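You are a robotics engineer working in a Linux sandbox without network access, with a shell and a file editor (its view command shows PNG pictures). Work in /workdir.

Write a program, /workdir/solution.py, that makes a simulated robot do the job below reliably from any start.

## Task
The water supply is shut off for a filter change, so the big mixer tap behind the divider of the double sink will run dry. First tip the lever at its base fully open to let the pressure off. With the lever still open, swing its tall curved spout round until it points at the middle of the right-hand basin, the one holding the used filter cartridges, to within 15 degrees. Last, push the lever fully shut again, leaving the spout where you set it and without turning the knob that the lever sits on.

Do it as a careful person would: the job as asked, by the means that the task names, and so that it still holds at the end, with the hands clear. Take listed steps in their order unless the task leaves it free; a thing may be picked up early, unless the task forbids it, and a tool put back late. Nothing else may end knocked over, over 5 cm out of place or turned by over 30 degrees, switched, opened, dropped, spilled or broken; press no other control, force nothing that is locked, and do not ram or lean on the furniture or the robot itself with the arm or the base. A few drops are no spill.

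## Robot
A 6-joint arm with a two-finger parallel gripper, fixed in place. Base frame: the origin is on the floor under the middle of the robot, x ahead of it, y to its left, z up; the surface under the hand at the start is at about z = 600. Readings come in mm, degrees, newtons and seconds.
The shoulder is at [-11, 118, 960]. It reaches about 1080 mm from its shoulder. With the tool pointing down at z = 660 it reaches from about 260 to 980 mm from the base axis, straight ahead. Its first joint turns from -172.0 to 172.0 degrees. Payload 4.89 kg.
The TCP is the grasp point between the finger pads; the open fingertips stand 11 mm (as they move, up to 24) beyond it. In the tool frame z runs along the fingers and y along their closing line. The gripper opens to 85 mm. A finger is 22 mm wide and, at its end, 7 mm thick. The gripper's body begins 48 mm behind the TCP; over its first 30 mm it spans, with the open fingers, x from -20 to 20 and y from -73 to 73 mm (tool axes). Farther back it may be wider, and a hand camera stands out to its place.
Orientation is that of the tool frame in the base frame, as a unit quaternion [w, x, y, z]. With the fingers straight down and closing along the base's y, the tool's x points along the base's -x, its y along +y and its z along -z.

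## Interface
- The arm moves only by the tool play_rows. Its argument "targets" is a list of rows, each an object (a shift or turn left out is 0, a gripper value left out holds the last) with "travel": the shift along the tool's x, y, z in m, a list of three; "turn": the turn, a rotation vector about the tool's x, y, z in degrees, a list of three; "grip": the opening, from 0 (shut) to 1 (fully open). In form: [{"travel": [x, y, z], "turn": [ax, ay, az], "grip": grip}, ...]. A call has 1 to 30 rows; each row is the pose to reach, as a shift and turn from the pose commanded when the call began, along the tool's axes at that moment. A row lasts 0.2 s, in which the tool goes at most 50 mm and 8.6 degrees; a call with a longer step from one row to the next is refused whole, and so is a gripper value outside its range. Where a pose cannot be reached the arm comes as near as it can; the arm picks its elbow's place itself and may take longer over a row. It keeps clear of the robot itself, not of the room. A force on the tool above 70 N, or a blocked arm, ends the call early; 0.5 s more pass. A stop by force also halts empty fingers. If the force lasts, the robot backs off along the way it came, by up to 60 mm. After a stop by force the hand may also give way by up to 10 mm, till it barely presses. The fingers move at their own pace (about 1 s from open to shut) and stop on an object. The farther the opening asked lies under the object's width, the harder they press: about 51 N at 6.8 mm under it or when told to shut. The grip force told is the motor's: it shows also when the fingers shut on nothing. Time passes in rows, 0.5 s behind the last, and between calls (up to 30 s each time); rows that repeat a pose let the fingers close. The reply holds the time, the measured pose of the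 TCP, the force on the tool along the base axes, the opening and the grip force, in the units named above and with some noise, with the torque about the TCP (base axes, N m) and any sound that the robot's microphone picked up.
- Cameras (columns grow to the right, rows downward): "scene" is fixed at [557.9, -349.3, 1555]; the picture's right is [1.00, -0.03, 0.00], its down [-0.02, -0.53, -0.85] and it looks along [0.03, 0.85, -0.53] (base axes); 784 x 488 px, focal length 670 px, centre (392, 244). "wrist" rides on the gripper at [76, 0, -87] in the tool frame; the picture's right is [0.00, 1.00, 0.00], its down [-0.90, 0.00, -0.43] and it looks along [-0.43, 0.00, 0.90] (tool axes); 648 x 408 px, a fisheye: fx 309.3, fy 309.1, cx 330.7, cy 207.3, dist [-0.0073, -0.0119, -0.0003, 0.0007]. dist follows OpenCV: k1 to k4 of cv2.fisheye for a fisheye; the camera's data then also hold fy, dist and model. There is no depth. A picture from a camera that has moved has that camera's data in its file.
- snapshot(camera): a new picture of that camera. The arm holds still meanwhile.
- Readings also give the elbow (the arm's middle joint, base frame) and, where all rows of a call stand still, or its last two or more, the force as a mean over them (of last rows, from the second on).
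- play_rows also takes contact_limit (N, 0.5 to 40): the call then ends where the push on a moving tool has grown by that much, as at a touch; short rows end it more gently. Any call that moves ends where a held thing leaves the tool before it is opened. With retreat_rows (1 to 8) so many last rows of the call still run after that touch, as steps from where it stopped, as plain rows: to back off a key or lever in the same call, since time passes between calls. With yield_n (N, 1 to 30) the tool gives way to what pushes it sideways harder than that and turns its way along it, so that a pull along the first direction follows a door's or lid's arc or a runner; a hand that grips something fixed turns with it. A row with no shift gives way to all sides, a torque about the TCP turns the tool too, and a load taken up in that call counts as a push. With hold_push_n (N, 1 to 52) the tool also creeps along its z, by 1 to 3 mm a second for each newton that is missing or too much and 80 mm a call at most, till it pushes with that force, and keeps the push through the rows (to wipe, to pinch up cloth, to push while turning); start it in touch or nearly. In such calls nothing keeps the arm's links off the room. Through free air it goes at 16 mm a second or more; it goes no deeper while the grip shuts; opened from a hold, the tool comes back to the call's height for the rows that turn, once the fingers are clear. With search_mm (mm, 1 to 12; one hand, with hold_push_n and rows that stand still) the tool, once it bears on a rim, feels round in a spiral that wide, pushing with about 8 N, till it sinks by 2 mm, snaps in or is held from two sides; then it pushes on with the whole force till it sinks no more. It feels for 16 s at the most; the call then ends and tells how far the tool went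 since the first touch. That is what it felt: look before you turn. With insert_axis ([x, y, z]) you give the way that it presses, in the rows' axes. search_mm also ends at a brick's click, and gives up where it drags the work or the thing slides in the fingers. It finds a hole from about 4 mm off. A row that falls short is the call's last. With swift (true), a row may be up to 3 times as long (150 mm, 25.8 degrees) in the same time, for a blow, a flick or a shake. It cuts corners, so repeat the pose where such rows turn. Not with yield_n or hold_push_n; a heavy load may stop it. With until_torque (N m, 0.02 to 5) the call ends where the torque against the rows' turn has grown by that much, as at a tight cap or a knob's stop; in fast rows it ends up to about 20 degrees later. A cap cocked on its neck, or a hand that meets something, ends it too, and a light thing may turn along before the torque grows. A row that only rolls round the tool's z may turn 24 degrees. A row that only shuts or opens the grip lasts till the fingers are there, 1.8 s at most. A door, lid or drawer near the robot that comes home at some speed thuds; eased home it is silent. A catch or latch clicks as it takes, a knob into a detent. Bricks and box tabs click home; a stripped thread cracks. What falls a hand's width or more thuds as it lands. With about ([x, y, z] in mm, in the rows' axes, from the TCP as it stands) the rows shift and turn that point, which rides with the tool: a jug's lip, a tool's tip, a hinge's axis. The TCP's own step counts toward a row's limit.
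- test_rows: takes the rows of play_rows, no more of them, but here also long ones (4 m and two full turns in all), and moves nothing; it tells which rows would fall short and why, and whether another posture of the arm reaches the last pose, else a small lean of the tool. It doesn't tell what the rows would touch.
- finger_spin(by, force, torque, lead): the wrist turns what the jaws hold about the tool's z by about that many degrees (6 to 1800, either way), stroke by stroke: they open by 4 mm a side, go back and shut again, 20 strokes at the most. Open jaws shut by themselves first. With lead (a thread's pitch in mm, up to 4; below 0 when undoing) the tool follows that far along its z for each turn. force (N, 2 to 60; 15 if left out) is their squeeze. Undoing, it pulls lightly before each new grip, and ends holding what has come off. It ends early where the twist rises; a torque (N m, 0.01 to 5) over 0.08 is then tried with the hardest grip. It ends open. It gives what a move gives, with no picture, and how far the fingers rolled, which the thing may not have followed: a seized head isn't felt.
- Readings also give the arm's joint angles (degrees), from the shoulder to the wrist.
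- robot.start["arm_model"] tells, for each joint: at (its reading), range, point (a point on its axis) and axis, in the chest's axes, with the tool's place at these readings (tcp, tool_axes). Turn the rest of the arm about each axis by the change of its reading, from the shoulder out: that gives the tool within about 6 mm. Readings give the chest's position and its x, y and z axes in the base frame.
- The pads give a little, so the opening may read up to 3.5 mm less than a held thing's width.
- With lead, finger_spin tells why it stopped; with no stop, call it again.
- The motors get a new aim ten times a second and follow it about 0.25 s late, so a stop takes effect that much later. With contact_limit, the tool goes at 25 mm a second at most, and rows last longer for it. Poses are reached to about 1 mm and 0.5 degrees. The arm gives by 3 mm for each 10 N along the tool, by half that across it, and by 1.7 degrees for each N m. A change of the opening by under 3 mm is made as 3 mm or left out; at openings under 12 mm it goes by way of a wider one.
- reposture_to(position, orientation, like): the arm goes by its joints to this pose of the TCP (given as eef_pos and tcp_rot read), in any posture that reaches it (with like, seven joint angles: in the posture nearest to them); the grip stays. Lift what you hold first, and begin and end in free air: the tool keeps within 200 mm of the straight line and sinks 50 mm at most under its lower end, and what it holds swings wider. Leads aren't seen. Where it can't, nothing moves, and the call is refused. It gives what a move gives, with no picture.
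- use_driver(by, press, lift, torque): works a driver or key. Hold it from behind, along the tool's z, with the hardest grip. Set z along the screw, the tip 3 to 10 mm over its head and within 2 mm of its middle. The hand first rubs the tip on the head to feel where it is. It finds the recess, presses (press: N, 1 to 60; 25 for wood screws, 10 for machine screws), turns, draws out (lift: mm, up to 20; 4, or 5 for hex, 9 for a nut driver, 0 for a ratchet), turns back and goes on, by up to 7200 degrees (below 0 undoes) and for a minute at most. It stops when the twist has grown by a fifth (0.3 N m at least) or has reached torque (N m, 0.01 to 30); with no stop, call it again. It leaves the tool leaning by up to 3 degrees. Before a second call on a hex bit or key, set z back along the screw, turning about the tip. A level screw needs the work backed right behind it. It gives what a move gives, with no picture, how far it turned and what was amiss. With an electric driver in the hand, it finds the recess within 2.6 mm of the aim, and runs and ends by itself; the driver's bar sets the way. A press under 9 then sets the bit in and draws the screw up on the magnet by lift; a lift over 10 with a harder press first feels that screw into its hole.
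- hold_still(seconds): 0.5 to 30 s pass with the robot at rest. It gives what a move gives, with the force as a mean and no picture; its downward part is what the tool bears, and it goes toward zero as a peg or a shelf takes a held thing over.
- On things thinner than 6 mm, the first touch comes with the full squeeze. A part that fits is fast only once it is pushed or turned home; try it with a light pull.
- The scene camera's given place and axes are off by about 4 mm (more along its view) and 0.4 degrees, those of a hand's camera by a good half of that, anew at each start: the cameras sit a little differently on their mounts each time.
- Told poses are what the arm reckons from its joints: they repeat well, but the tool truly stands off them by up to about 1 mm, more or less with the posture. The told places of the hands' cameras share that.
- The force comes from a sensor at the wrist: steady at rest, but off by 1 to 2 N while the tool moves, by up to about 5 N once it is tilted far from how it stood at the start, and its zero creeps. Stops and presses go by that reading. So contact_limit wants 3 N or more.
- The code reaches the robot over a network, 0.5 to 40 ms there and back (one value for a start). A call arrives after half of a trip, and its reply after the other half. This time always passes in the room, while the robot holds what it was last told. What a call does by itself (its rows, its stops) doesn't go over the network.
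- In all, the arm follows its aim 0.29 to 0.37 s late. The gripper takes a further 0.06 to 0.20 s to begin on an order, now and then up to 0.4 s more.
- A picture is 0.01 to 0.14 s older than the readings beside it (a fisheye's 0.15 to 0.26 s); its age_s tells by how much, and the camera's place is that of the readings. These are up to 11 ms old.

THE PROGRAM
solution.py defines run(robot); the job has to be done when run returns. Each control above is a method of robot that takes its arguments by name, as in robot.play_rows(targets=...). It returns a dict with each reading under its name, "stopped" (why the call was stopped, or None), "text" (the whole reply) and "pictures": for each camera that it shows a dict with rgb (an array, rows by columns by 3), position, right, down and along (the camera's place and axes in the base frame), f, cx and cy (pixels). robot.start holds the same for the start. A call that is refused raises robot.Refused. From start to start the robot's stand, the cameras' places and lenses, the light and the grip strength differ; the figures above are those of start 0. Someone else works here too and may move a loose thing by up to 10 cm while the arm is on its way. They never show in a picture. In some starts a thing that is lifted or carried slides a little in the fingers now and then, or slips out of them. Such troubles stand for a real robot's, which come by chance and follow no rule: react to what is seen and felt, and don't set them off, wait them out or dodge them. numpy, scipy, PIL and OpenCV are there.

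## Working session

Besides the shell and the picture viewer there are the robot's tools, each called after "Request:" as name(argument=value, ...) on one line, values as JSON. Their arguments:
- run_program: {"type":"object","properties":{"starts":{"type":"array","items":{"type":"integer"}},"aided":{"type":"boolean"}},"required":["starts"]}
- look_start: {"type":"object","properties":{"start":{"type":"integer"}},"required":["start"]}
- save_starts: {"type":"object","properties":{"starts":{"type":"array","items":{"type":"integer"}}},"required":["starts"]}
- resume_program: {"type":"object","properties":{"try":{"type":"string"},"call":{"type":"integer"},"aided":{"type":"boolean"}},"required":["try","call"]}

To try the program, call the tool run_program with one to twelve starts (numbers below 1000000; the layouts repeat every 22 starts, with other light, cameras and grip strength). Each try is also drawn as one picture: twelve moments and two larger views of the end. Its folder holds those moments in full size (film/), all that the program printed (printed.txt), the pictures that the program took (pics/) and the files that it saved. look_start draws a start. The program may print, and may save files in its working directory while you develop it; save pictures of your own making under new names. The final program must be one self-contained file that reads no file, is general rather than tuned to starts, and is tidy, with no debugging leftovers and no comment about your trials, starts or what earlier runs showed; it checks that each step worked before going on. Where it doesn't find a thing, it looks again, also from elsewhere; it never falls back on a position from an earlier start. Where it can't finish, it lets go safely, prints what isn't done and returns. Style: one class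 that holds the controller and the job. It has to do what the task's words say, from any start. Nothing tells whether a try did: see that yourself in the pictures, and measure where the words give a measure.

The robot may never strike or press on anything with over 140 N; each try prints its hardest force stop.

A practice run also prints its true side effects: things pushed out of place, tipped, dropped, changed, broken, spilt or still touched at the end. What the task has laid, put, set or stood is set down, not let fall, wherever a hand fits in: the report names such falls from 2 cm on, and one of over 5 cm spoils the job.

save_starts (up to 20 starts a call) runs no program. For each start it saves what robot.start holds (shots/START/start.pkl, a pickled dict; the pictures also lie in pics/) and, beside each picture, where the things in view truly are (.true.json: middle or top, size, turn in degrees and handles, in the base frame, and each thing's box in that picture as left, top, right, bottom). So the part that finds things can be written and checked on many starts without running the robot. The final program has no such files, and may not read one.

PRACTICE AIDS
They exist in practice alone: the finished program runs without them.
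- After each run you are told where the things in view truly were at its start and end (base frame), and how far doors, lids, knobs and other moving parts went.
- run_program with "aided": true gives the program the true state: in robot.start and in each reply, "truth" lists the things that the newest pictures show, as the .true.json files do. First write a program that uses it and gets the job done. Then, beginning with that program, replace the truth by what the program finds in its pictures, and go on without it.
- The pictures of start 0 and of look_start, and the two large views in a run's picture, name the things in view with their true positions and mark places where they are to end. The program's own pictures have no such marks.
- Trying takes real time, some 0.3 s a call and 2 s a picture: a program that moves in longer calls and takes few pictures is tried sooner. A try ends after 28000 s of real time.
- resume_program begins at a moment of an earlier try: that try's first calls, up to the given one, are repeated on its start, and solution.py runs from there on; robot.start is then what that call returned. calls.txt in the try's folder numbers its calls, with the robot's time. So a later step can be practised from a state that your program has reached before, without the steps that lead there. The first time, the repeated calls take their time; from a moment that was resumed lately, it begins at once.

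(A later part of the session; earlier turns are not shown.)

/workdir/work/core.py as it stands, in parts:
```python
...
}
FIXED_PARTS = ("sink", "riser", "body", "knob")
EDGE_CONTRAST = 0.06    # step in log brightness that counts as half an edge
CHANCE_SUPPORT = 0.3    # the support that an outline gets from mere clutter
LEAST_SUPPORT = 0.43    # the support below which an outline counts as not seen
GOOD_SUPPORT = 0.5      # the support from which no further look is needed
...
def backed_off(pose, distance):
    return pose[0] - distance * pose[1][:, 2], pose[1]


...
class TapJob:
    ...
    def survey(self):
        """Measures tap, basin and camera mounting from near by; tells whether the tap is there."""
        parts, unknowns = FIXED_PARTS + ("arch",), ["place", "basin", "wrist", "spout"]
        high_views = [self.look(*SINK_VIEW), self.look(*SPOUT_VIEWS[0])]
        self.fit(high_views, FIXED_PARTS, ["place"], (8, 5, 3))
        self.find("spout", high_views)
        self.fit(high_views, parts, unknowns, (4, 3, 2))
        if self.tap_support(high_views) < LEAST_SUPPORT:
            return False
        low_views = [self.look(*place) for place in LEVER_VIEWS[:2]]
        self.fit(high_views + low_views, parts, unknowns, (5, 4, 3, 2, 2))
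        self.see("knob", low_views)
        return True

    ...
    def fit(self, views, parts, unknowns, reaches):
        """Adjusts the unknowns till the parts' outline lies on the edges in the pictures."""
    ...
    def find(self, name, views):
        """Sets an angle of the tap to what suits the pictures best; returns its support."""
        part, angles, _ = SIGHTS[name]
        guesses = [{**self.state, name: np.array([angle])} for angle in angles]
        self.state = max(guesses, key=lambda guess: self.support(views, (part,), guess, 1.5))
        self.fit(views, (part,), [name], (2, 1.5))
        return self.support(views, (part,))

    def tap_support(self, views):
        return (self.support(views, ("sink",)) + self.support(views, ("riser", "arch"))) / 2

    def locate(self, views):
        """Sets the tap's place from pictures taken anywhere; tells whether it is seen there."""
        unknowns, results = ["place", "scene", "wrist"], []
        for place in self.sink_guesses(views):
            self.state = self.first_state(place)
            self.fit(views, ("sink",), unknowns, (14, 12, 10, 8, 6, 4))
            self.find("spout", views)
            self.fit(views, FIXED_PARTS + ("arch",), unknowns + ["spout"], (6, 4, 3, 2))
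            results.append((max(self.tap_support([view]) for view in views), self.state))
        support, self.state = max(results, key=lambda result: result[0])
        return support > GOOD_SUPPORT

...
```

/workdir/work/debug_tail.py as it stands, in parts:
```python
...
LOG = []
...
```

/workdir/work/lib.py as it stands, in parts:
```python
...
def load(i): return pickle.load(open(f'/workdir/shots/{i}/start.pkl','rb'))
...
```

```bash
cd /workdir/work; python3 - <<'EOF'
s=open('core.py').read()
def rep(a,b):
    global s
    assert s.count(a)==1,(s.count(a),a)
    s=s.replace(a,b)
rep("LEAST_SUPPORT = 0.43","LEAST_SUPPORT = 0.45")
rep('''        parts, unknowns = FIXED_PARTS + ("arch",), ["place", "basin", "wrist", "spout"]
''','')
rep('''        self.fit(high_views, FIXED_PARTS, ["place"], (8, 5, 3))
        self.find("spout", high_views)
        self.fit(high_views, parts, unknowns, (4, 3, 2))
''','''        self.fit_from_rough(high_views, ["place", "wrist"])
''')
rep('''        self.fit(high_views + low_views, parts, unknowns, (5, 4, 3, 2, 2))
''','''        unknowns = ["place", "basin", "wrist", "spout"]
        self.fit(high_views + low_views, LARGE_PARTS, unknowns, (5, 4, 3, 2, 2))
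''')
rep('''FIXED_PARTS = ("sink", "riser", "body", "knob")''','''LARGE_PARTS = ("sink", "riser", "body", "knob", "arch")''')
rep('''        unknowns, results = ["place", "scene", "wrist"], []
''','''        results = []
''')
rep('''            self.fit(views, ("sink",), unknowns, (14, 12, 10, 8, 6, 4))
            self.find("spout", views)
            self.fit(views, FIXED_PARTS + ("arch",), unknowns + ["spout"], (6, 4, 3, 2))
''','''            self.fit_from_rough(views, ["place", "scene", "wrist"])
''')
rep('''    def tap_support(self, views):''','''    def fit_from_rough(self, views, unknowns):
        """Fits first the sink, whose edges are the plainest, and then the tap with it."""
        self.fit(views, ("sink",), unknowns, (14, 12, 10, 8, 6, 4))
        self.find("spout", views)
        self.fit(views, LARGE_PARTS, unknowns + ["spout"], (6, 4, 3, 2))

    def tap_support(self, views):''')
assert 'FIXED_PARTS' not in s
open('core.py','w').write(s)
EOF
cat > fault_tail.py <<'EOF'


class Faulty(Traced):
    n_hold = n_stop = n_by = 0

    def take_hold(self, pinch, width):
        self.n_hold += 1
        if self.n_hold == 1:
            pinch = backed_off(pinch, 36)       # closes on air
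        return super().take_hold(pinch, width)

    def turn_to_stop(self, pivot, axis, point, expected):
        self.n_stop += 1
        if self.n_stop == 1:                    # only half way
            self.turn_by(pivot, axis, point, 13)
            return False
        ok = super().turn_to_stop(pivot, axis, point, expected)
        return ok and self.n_stop != 3          # shut, but not believed

    def turn_by(self, pivot, axis, point, wanted):
        if wanted > 40:
            self.n_by += 1
            wanted -= 25 if self.n_by == 1 else 0
        super().turn_by(pivot, axis, point, wanted)


class Quitter(Traced):
    def turn_by(self, pivot, axis, point, wanted):
        super().turn_by(pivot, axis, point, 20)
        raise RuntimeError("injected")


def run(robot):
    job = (Faulty if robot.start["eef_pos"][1] < 0 or FAULTY else Quitter)(robot)
    job.shots = []
    job.run()
    print("\n".join(l for l in LOG if " turn " not in l)[-2500:])
    open("log.txt", "w").write("\n".join(LOG))
FAULTY = True
EOF
cat core.py debug_tail.py fault_tail.py > ../solution.py
```

```text
(no output)
```

Request:
run_program(starts=[18,55,63], aided=true)

```text
start 18: the program ran to its end; ended at 266 s after 189 calls; force stops 0; side effects: none; picture: runs/011_start18/film.png
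truly, at the start (base frame, mm): mixer lever middle [303.0, -781.0, 876.0], turned to 0.0 degrees (shut 0.0, open 28.0); mixer spout middle [363.0, -718.0, 1089.0], turned to 0.0 degrees (shut 0.0, open 80.0)
truly, at the end (base frame, mm): mixer lever middle [303.0, -781.0, 876.0], turned to 0.0 degrees (shut 0.0, open 28.0); mixer spout middle [283.0, -789.0, 1089.0], turned to 78.8 degrees (shut 0.0, open 80.0)
truly, parts that move: mixer lever turns from 0 (shut) to 28 (open) degrees: 0 at the start, 0 to 28 on the way, 0 at the end; mixer spout turns from 0 (shut) to 80 (open) degrees: 0 at the start, 0 to 78.8 on the way, 78.8 at the end; mixer heat knob turns from 0 (shut) to 96 (open) degrees: -0 at the start, -0 to 1.2 on the way, 0.6 at the end; drinking tap lever turns from 0 (shut) to 90 (open) degrees: 0 at the start, 0 to 0 on the way, 0 at the end
Done: the lever was opened and shut again, the spout is 0.4 degrees off the basin's middle, and the knob has turned by 0.2.
[   0.0] tap support 0.65
[   0.0] locate True [ 363.08 -801.66  789.29  134.86] [-42.39]
[  13.2] spout [-42.89] 0.61 2
[  13.2] tap support 0.62
[  20.8] knob [43.14] 0.74 2
[  20.8] survey True {'place': array([ 365.6 , -803.62,  792.19,  134.97]), 'spout': array([-42.45]), 'lever': array([0.]), 'knob': array([43.14]), 'basin': array([ 39.77, 373.81, -12.29, 311.3 ]), 'wrist': array([-0.53,  1.29,  0.78, -0.31,  0.23,  0.17])}
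[  32.5] gap 0 0.0
[  32.5] hold False 0.0 40.1 [ 0.3 -0.4  0.4] None
[  34.9] gap 28.0 28.1
[  45.1] lever [0.49] 0.72 2
[  56.7] gap 0 9.5
[  56.7] hold True 9.5 57.8 [-3.3  1.8  0.1] None
[  63.5] gap 37.5 37.6
[  74.0] lever [12.05] 0.69 2
[  85.5] gap 0 9.5
[  85.5] hold True 9.5 58.0 [-2.6 -0.3  0.1] None
[ 100.5] gap 37.5 37.6
[ 111.0] lever [31.12] 0.65 2
[ 119.0] spout [-42.41] 0.67 2
[ 129.7] gap 0 24.5
[ 129.7] hold True 24.5 57.9 [ 0.1  0.7 -0.1] None
[ 142.1] gap 52.5 53.3
[ 150.3] spout [11.37] 0.65 2
[ 161.3] gap 0 24.5
[ 161.3] hold True 24.5 57.7 [ 0.4 -1.2 -0.5] None
[ 169.6] gap 52.5 53.3
[ 178.3] spout [36.3] 0.7 2
[ 185.5] lever [31.45] 0.75 2
[ 197.3] gap 0 9.5
[ 197.3] hold True 9.5 57.7 [-2.   1.8  0.5] None
[ 216.2] gap 38.1 38.3
[ 226.4] lever [0.21] 0.69 2
[ 237.8] gap 0 9.5
[ 237.8] hold True 9.5 58.3 [-3.9  2.4 -0.2] None
[ 243.2] gap 38.1 38.3
[ 253.5] lever [-1.] 0.74 2
[ 259.1] knob [43.33] 0.71 2
[ 266.4] spout [36.31] 0.67 2

start 55: the program ran to its end; ended at 8 s after 4 calls; force stops 0; side effects: none; picture: runs/011_start55/film.png
truly, at the start (base frame, mm): mixer lever middle [303.0, -781.0, 876.0], turned to 0.0 degrees (shut 0.0, open 28.0); mixer spout middle [363.0, -718.0, 1089.0], turned to 0.0 degrees (shut 0.0, open 80.0)
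truly, at the end (base frame, mm): mixer lever middle [303.0, -781.0, 876.0], turned to 0.0 degrees (shut 0.0, open 28.0); mixer spout middle [363.0, -718.0, 1089.0], turned to 0.0 degrees (shut 0.0, open 80.0)
truly, parts that move: mixer lever turns from 0 (shut) to 28 (open) degrees: 0 at the start, 0 to 0 on the way, 0 at the end; mixer spout turns from 0 (shut) to 80 (open) degrees: 0 at the start, 0 to 0 on the way, 0 at the end
Stopped: the arm fell short (out of reach). Not done: open the lever, swing the spout, shut the lever, check the result.
[   0.0] tap support 0.66
[   0.0] locate True [ 364.48 -801.51  789.64  135.03] [-42.21]

start 63: the program ran to its end; ended at 109 s after 74 calls; force stops 0; side effects: none; picture: runs/011_start63/film.png
truly, at the start (base frame, mm): mixer lever middle [710.0, 303.0, 876.0], turned to 0.0 degrees (shut 0.0, open 28.0); mixer spout middle [647.0, 363.0, 1089.0], turned to 0.0 degrees (shut 0.0, open 80.0)
truly, at the end (base frame, mm): mixer lever middle [691.0, 292.0, 874.0], turned to 28.0 degrees (shut 0.0, open 28.0); mixer spout middle [647.0, 363.0, 1089.0], turned to 0.0 degrees (shut 0.0, open 80.0); dish cloth middle [592.0, 254.0, 745.0], its own corners [[524.0, 239.0, 755.0], [607.0, 317.0, 754.0], [639.0, 286.0, 657.0], [566.0, 201.0, 657.0]], 25% lying open; mixer heat knob middle [685.0, 326.0, 846.0], turned to 3.6 degrees (shut 0.0, open 96.0); used sediment cartridge middle [570.0, 76.0, 729.0], turned -44.0 degrees; used granular carbon cartridge middle [631.0, 60.0, 726.0], turned -45.0 degrees; used filter membrane middle [610.0, 221.0, 622.0], turned -45.0 degrees; old scouring sponge middle [796.0, 319.0, 811.0]; used carbon block cartridge middle [701.0, 44.0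, 725.0], turned -35.0 degrees; sink strainer middle [438.0, 403.0, 591.0], turned -45.0 degrees; used sediment cartridge middle [677.0, -20.0, 727.0], turned -45.0 degrees; drinking tap lever middle [928.0, 138.0, 832.0], turned to 0.0 degrees (shut 0.0, open 90.0)
truly, parts that move: mixer lever turns from 0 (shut) to 28 (open) degrees: 0 at the start, 0 to 28 on the way, 28 at the end; mixer spout turns from 0 (shut) to 80 (open) degrees: 0 at the start, 0 to 0 on the way, 0 at the end; mixer heat knob turns from 0 (shut) to 96 (open) degrees: -0 at the start, -0 to 3.7 on the way, 3.6 at the end; drinking tap lever turns from 0 (shut) to 90 (open) degrees: 0 at the start, 0 to 0 on the way, 0 at the end
Stopped: the lever did not come to its stop. Not done: open the lever, swing the spout, shut the lever, check the result.
[   0.0] tap support 0.65
[   0.0] tap support 0.57
[   0.0] locate True [732.06 364.2  790.54 224.75] [-42.08]
[  11.7] spout [-42.54] 0.65 2
[  11.7] tap support 0.66
[  19.3] knob [43.3] 0.74 2
[  19.3] survey True {'place': array([731.74, 367.89, 791.6 , 225.21]), 'spout': array([-42.39]), 'lever': array([0.]), 'knob': array([43.3]), 'basin': array([ 38.54, 374.33, -12.15, 311.42]), 'wrist': array([-0.94,  0.71, -2.68, -0.23,  0.24, -0.09])}
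[  30.9] gap 0 0.0
[  30.9] hold False 0.0 38.8 [0. 0. 0.] None
[  33.5] gap 28.0 27.9
[  43.8] lever [-0.48] 0.8 2
[  55.1] gap 0 9.7
[  55.1] hold True 9.7 48.7 [-3.2 -4.5 -0.3] None
[  62.4] gap 37.7 37.6
[  72.9] lever [8.48] 0.72 2
[  84.2] gap 0 9.7
[  84.2] hold True 9.7 48.5 [ 0.1 -2.7  0.4] None
[  98.5] gap 38.1 38.4
[ 109.0] lever [22.59] 0.6 2
```

```bash
cd /workdir/runs; cat 011_start55/log.txt; echo; cat 011_start55/calls.txt | cut -c1-300; sed -n 8,60p 011_start63/log.txt | cut -c1-120; cd ../work; python3 - <<'EOF'
from lib import *
seen={}
for i in range(66):
    s=load(i); k=[v for k,v in s.items() if 'joint' in k][0]
    seen.setdefault((tuple(np.round(k)),tuple(np.round(s['eef_pos']))),[]).append(i)
for k,v in seen.items(): print(np.array(k[0]),np.array(k[1]),v)
EOF
```

```text
[   0.0] tap support 0.66
[   0.0] locate True [ 364.48 -801.51  789.64  135.03] [-42.21]
[   7.8] SHORT [ 144.47 -553.47 1196.06] [-149.7 -536.4 1190.6] clock: 7.8
eef_pos: [-149.7, -536.4, 1190.6]
tcp_rot: [0.003, 0.017, 1.0, -0.003]
wrist_force: [-0.5, 0.2, -0.2]
torque: [-0.07, -0.08, -0.02]
finger_gap: 85.3
grasp_force: 0.1
joint angles: [-125.0, 47.8, 0.0, 13.7, 241.6, -89.5, 56.9]
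elbow: [-115.1, -262.0, 1245.9]
out of reach, approached as far as the arm can: row 1 (row 1: the arm would meet the robot's body; short by 37.0 mm and 5.0 degrees)
joints allow a turn about the tool's z of: [110.0, -230.0]
chest position: [0.1, 0.1, 960.2]
chest axes: [[1.0, 0.0, 0.0], [0.0, 1.0, 0.0], [0.0, 0.0, 1.0]]
1 5.3 s play_rows
2 6.2 s play_rows
3 7.0 s play_rows
4 7.8 s play_rows
[  30.9] gap 0 0.0
[  30.9] hold False 0.0 38.8 [0. 0. 0.] None
[  33.5] gap 28.0 27.9
[  43.8] lever [-0.48] 0.8 2
[  55.1] gap 0 9.7
[  55.1] hold True 9.7 48.7 [-3.2 -4.5 -0.3] None
[  56.8]   turn 2.0 come 1.1 push -1.2 [ 2.  -3.7 -0.4] [-0.22  0.1   0.26] 9.7
[  58.5]   turn 13.9 come 12.7 push -0.5 [ 1.8 -3.3 -0.4] [-0.22  0.15  0.22] 9.7
[  59.4]   turn 12.7 come 11.6 push -3.8 [-0.4 -5.8 -0.5] [-0.29  0.06  0.2 ] 9.7
[  62.4] gap 37.7 37.6
[  72.9] lever [8.48] 0.72 2
[  84.2] gap 0 9.7
[  84.2] hold True 9.7 48.5 [ 0.1 -2.7  0.4] None
[  85.3]   turn 3.0 come 2.9 push -0.1 [ 1.9 -2.6 -0.1] [-0.33 -0.12  0.07] 9.7
[  86.4]   turn 6.0 come 6.0 push -0.1 [ 2.5 -3.7 -0.4] [-0.33 -0.01 -0.01] 9.7
[  87.5]   turn 9.0 come 8.8 push 0.4 [ 2.8 -3.5 -0.2] [-0.32  0.03  0.15] 9.7
[  88.6]   turn 12.0 come 11.9 push 0.9 [ 3.3 -3.8  0. ] [-0.19  0.08  0.19] 9.7
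[  89.6]   turn 15.0 come 15.2 push -0.1 [ 1.6 -2.7 -0.8] [-0.23 -0.07  0.12] 9.7
[  90.7]   turn 18.0 come 17.9 push 0.5 [ 2.4 -3.3 -0.7] [-0.24 -0.04  0.13] 9.7
[  91.6]   turn 19.0 come 19.0 push -0.4 [ 1.5 -3.9 -0.6] [-0.18  0.12  0.14] 9.7
[  92.5]   turn 20.0 come 19.4 push 3.5 [ 5.3 -2.  -0.9] [-0.38  0.2   0.27] 9.7
[  93.3]   turn 21.0 come 19.4 push 5.6 [ 7.2 -1.4 -0.3] [-0.72  0.49  0.55] 9.7
[  94.2]   turn 22.0 come 19.3 push 9.3 [11.3 -0.7 -0.5] [-0.91  0.58  0.68] 10.1
[  95.7]   turn 21.8 come 19.3 push 9.4 [11.4 -0.9 -0.4] [-0.87  0.53  0.69] 10.1
[  98.5] gap 38.1 38.4
[ 109.0] lever [22.59] 0.6 2
[ 31. -12.   0.  84.  72.  90.  31.] [ 320.  314. 1256.] [0]
[-41. -12.   0.  77.  65.  90. -41.] [ 424. -140. 1300.] [1]
[-54. -19.   0.  81.  62.  90. -54.] [ 348. -172. 1305.] [2]
[-22. -21.   0.  84.  64.  90. -23.] [ 388.   10. 1290.] [3]
[56. -6.  0. 83. 77. 90. 56.] [ 192.  434. 1230.] [4]
[-58. -18.   0.  78.  60.  90. -58.] [ 336. -194. 1318.] [5]
[-20.  -4.   0.  79.  75.  90. -20.] [ 524.  -28. 1245.] [6]
[17.  0.  0. 78. 78. 90. 17.] [ 487.  268. 1224.] [7]
[-102.   -6.    0.   88.   83.   90. -102.] [  95. -465. 1190.] [8]
[-22. -12.   0.  87.  75.  90. -22.] [ 473.  -23. 1237.] [9]
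[ 23. -14.   0.  91.  77.  90.  23.] [ 357.  275. 1218.] [10]
[-114.   10.    0.   65.   75.   90. -114.] [ -43. -559. 1237.] [11]
[-43. -10.   0.  82.  72.  90. -43.] [ 442. -175. 1262.] [12]
[43. -7.  0. 80. 72. 90. 43.] [ 276.  386. 1258.] [13]
[-86.  -4.   0.  80.  76.  90. -86.] [ 226. -441. 1235.] [14]
[ 4. -0.  0. 80. 80. 90.  4.] [ 535.  166. 1210.] [15]
[-87.  -4.   0.  69.  65.  90. -87.] [ 217. -422. 1306.] [16]
[25. -9.  0. 83. 74. 90. 25.] [ 373.  292. 1246.] [17]
[-12.  -8.   0.  85.  77.  90. -12.] [ 501.   41. 1230.] [18]
[ -7. -11.   0.  82.  72.  90.  -7.] [ 467.   83. 1260.] [19]
[-105.   -1.    0.   79.   79.   90. -105.] [  67. -497. 1221.] [20]
[-65.  -7.   0.  75.  68.  90. -65.] [ 354. -317. 1286.] [21]
[-43.   0.   0.  79.  79.  90. -42.] [ 510. -232. 1216.] [22]
[30. -8.  0. 80. 73. 90. 30.] [ 355.  325. 1255.] [23]
[-101.   -2.    0.   80.   78.   90. -101.] [ 100. -486. 1223.] [24]
[34. -8.  0. 80. 72. 90. 34.] [ 327.  344. 1261.] [25]
[ 33. -17.   0.  80.  63.  90.  33.] [ 260.  288. 1303.] [26]
[-94.  -4.   0.  87.  83.  90. -94.] [ 164. -466. 1190.] [27]
[ 13. -11.   0.  86.  76.  90.  13.] [ 421.  219. 1232.] [28]
[45. -7.  0. 82. 75. 90. 45.] [ 261.  396. 1243.] [29]
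[-73.  -9.   0.  88.  79.  90. -73.] [ 308. -361. 1214.] [30]
[29. -8.  0. 81. 72. 90. 29.] [ 354.  315. 1259.] [31]
[-45. -19.   0.  78.  60.  90. -45.] [ 370. -118. 1318.] [32]
[-113.   -1.    0.   77.   76.   90. -113.] [  -4. -489. 1237.] [33]
[  3. -12.   0.  89.  78.  90.   3.] [ 448.  156. 1220.] [34]
[-31. -12.   0.  87.  76.  90. -31.] [ 466.  -91. 1232.] [35]
[-115.   -5.    0.   88.   83.   90. -115.] [ -10. -464. 1190.] [36]
[-11.  -6.   0.  78.  72.  90. -11.] [ 504.   52. 1262.] [37]
[-67.  -6.   0.  72.  66.  90. -67.] [ 344. -325. 1301.] [38]
[-47. -15.   0.  84.  69.  90. -47.] [ 402. -172. 1267.] [39]
[-79. -18.   0.  83.  65.  90. -79.] [ 254. -293. 1286.] [40]
[ 34. -15.   0.  92.  77.  90.  33.] [ 298.  318. 1215.] [41]
[-49.  -4.   0.  81.  77.  90. -49.] [ 457. -251. 1232.] [42]
[-94.  -6.   0.  89.  83.  90. -94.] [ 166. -451. 1190.] [43]
[ 14. -10.   0.  82.  72.  90.  14.] [ 418.  224. 1258.] [44]
[-12. -11.   0.  82.  71.  90. -12.] [ 472.   52. 1263.] [45]
[-97.   7.   0.  70.  77.  90. -97.] [ 124. -546. 1229.] [46]
[ 10. -19.   0.  81.  62.  90.  10.] [ 342.  183. 1304.] [47]
[-21. -12.   0.  88.  76.  90. -21.] [ 474.  -19. 1229.] [48]
[-12.  -8.   0.  85.  77.  90. -12.] [ 501.   42. 1230.] [49]
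[-43.  -9.   0.  76.  67.  90. -43.] [ 437. -169. 1292.] [50]
[-40.  -9.   0.  78.  68.  90. -40.] [ 449. -150. 1282.] [51]
[-64. -19.   0.  83.  64.  90. -64.] [ 316. -226. 1292.] [52]
[ 20. -12.   0.  89.  77.  90.  20.] [ 385.  261. 1221.] [53]
[29. -9.  0. 81. 73. 90. 29.] [ 354.  316. 1255.] [54]
[-126.   52.    0.    7.  238.  -90.   54.] [-164. -536. 1190.] [55]
[-14. -11.   0.  83.  72.  90. -14.] [ 473.   32. 1254.] [56]
[ 25. -19.   0.  83.  65.  90.  25.] [ 292.  255. 1289.] [57]
[-72.  -5.   0.  70.  64.  90. -72.] [ 317. -353. 1310.] [58]
[ 27. -18.   0.  83.  65.  90.  27.] [ 283.  266. 1287.] [59]
[-47.   1.   0.  78.  79.  90. -47.] [ 494. -266. 1221.] [60]
[-21. -12.   0.  86.  74.  90. -21.] [ 474.  -13. 1240.] [61]
[-106.   -4.    0.   87.   83.   90. -106.] [  60. -479. 1190.] [62]
[-36.   0.   0.  80.  80.  90. -36.] [ 533. -176. 1211.] [63]
[-114.   12.    0.   70.   82.   90. -114.] [ -55. -580. 1190.] [64]
[-56. -20.   0.  84.  64.  90. -56.] [ 342. -182. 1287.] [65]
```

View /workdir/runs/011_start55/film.png

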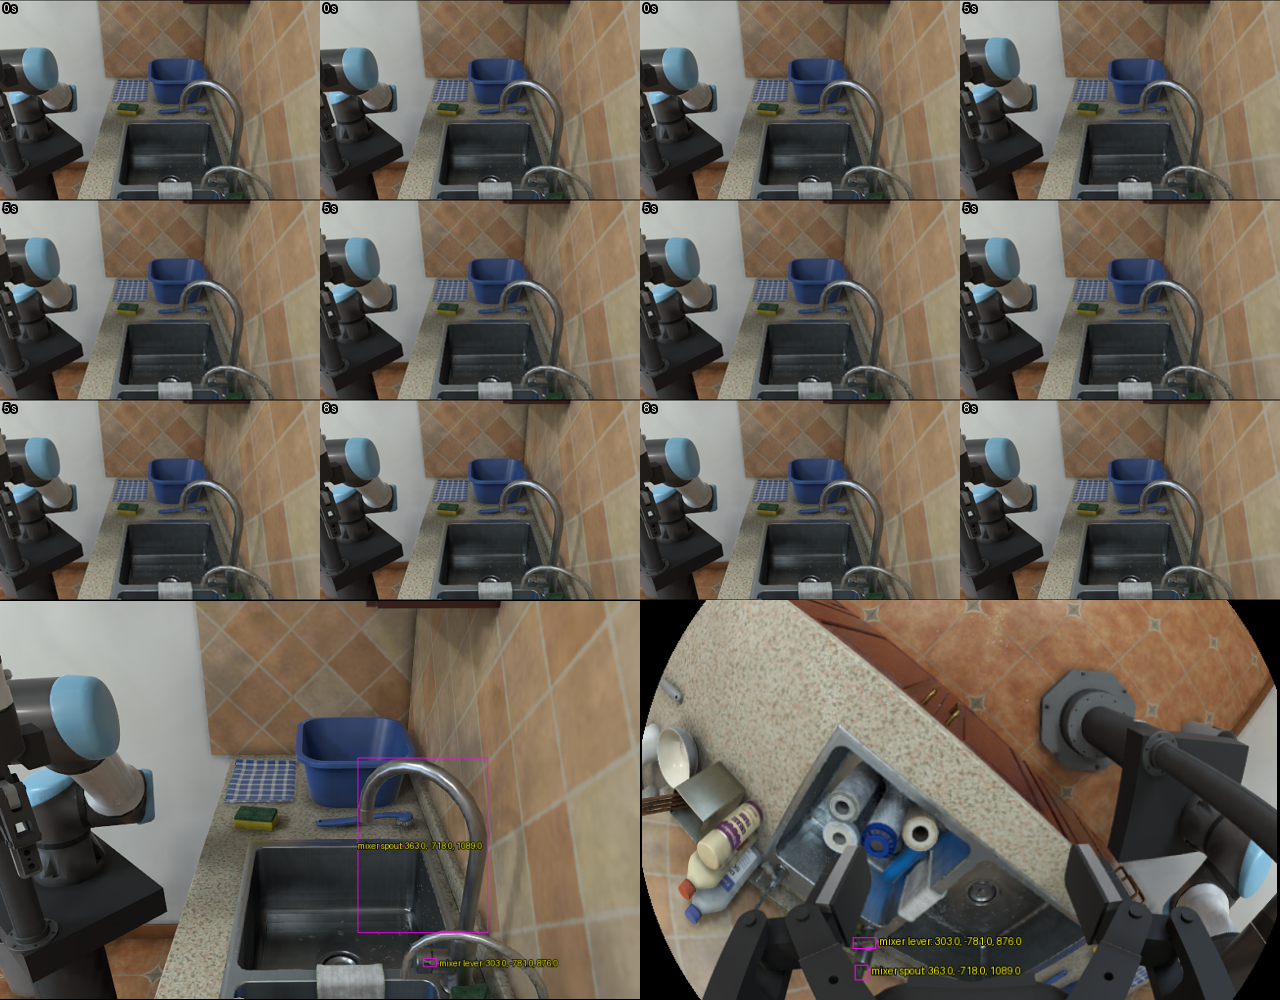

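Request:
save_starts(starts=[68,71,74,77,80,82,84,86,87,90,93,96,99,109,112,115,118,121,124,126])

```text
shots/68: start.pkl, pics/000_scene.true.json, pics/000_wrist.true.json
shots/71: start.pkl, pics/000_scene.true.json, pics/000_wrist.true.json
shots/74: start.pkl, pics/000_scene.true.json, pics/000_wrist.true.json
shots/77: start.pkl, pics/000_scene.true.json, pics/000_wrist.true.json
shots/80: start.pkl, pics/000_scene.true.json, pics/000_wrist.true.json
shots/82: start.pkl, pics/000_scene.true.json, pics/000_wrist.true.json
shots/84: start.pkl, pics/000_scene.true.json, pics/000_wrist.true.json
shots/86: start.pkl, pics/000_scene.true.json, pics/000_wrist.true.json
shots/87: start.pkl, pics/000_scene.true.json, pics/000_wrist.true.json
shots/90: start.pkl, pics/000_scene.true.json, pics/000_wrist.true.json
shots/93: start.pkl, pics/000_scene.true.json, pics/000_wrist.true.json
shots/96: start.pkl, pics/000_scene.true.json, pics/000_wrist.true.json
shots/99: start.pkl, pics/000_scene.true.json, pics/000_wrist.true.json
shots/109: start.pkl, pics/000_scene.true.json, pics/000_wrist.true.json
shots/112: start.pkl, pics/000_scene.true.json, pics/000_wrist.true.json
shots/115: start.pkl, pics/000_scene.true.json, pics/000_wrist.true.json
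shots/118: start.pkl, pics/000_scene.true.json, pics/000_wrist.true.json
shots/121: start.pkl, pics/000_scene.true.json, pics/000_wrist.true.json
shots/124: start.pkl, pics/000_scene.true.json, pics/000_wrist.true.json
shots/126: start.pkl, pics/000_scene.true.json, pics/000_wrist.true.json
```

Request:
save_starts(starts=[128,130,131,134,137,140,143,146,148,150,152,153,156,159,162,165,168,170,172,174])

```text
shots/128: start.pkl, pics/000_scene.true.json, pics/000_wrist.true.json
shots/130: start.pkl, pics/000_scene.true.json, pics/000_wrist.true.json
shots/131: start.pkl, pics/000_scene.true.json, pics/000_wrist.true.json
shots/134: start.pkl, pics/000_scene.true.json, pics/000_wrist.true.json
shots/137: start.pkl, pics/000_scene.true.json, pics/000_wrist.true.json
shots/140: start.pkl, pics/000_scene.true.json, pics/000_wrist.true.json
shots/143: start.pkl, pics/000_scene.true.json, pics/000_wrist.true.json
shots/146: start.pkl, pics/000_scene.true.json, pics/000_wrist.true.json
shots/148: start.pkl, pics/000_scene.true.json, pics/000_wrist.true.json
shots/150: start.pkl, pics/000_scene.true.json, pics/000_wrist.true.json
shots/152: start.pkl, pics/000_scene.true.json, pics/000_wrist.true.json
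shots/153: start.pkl, pics/000_scene.true.json, pics/000_wrist.true.json
shots/156: start.pkl, pics/000_scene.true.json, pics/000_wrist.true.json
shots/159: start.pkl, pics/000_scene.true.json, pics/000_wrist.true.json
shots/162: start.pkl, pics/000_scene.true.json, pics/000_wrist.true.json
shots/165: start.pkl, pics/000_scene.true.json, pics/000_wrist.true.json
shots/168: start.pkl, pics/000_scene.true.json, pics/000_wrist.true.json
shots/170: start.pkl, pics/000_scene.true.json, pics/000_wrist.true.json
shots/172: start.pkl, pics/000_scene.true.json, pics/000_wrist.true.json
shots/174: start.pkl, pics/000_scene.true.json, pics/000_wrist.true.json
```

Request:
save_starts(starts=[175,178,181,184,187,190,192,194,196,197,200,203,206,209,212,214,216,218,219,222])

```text
shots/175: start.pkl, pics/000_scene.true.json, pics/000_wrist.true.json
shots/178: start.pkl, pics/000_scene.true.json, pics/000_wrist.true.json
shots/181: start.pkl, pics/000_scene.true.json, pics/000_wrist.true.json
shots/184: start.pkl, pics/000_scene.true.json, pics/000_wrist.true.json
shots/187: start.pkl, pics/000_scene.true.json, pics/000_wrist.true.json
shots/190: start.pkl, pics/000_scene.true.json, pics/000_wrist.true.json
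shots/192: start.pkl, pics/000_scene.true.json, pics/000_wrist.true.json
shots/194: start.pkl, pics/000_scene.true.json, pics/000_wrist.true.json
shots/196: start.pkl, pics/000_scene.true.json, pics/000_wrist.true.json
shots/197: start.pkl, pics/000_scene.true.json, pics/000_wrist.true.json
shots/200: start.pkl, pics/000_scene.true.json, pics/000_wrist.true.json
shots/203: start.pkl, pics/000_scene.true.json, pics/000_wrist.true.json
shots/206: start.pkl, pics/000_scene.true.json, pics/000_wrist.true.json
shots/209: start.pkl, pics/000_scene.true.json, pics/000_wrist.true.json
shots/212: start.pkl, pics/000_scene.true.json, pics/000_wrist.true.json
shots/214: start.pkl, pics/000_scene.true.json, pics/000_wrist.true.json
shots/216: start.pkl, pics/000_scene.true.json, pics/000_wrist.true.json
shots/218: start.pkl, pics/000_scene.true.json, pics/000_wrist.true.json
shots/219: start.pkl, pics/000_scene.true.json, pics/000_wrist.true.json
shots/222: start.pkl, pics/000_scene.true.json, pics/000_wrist.true.json
```

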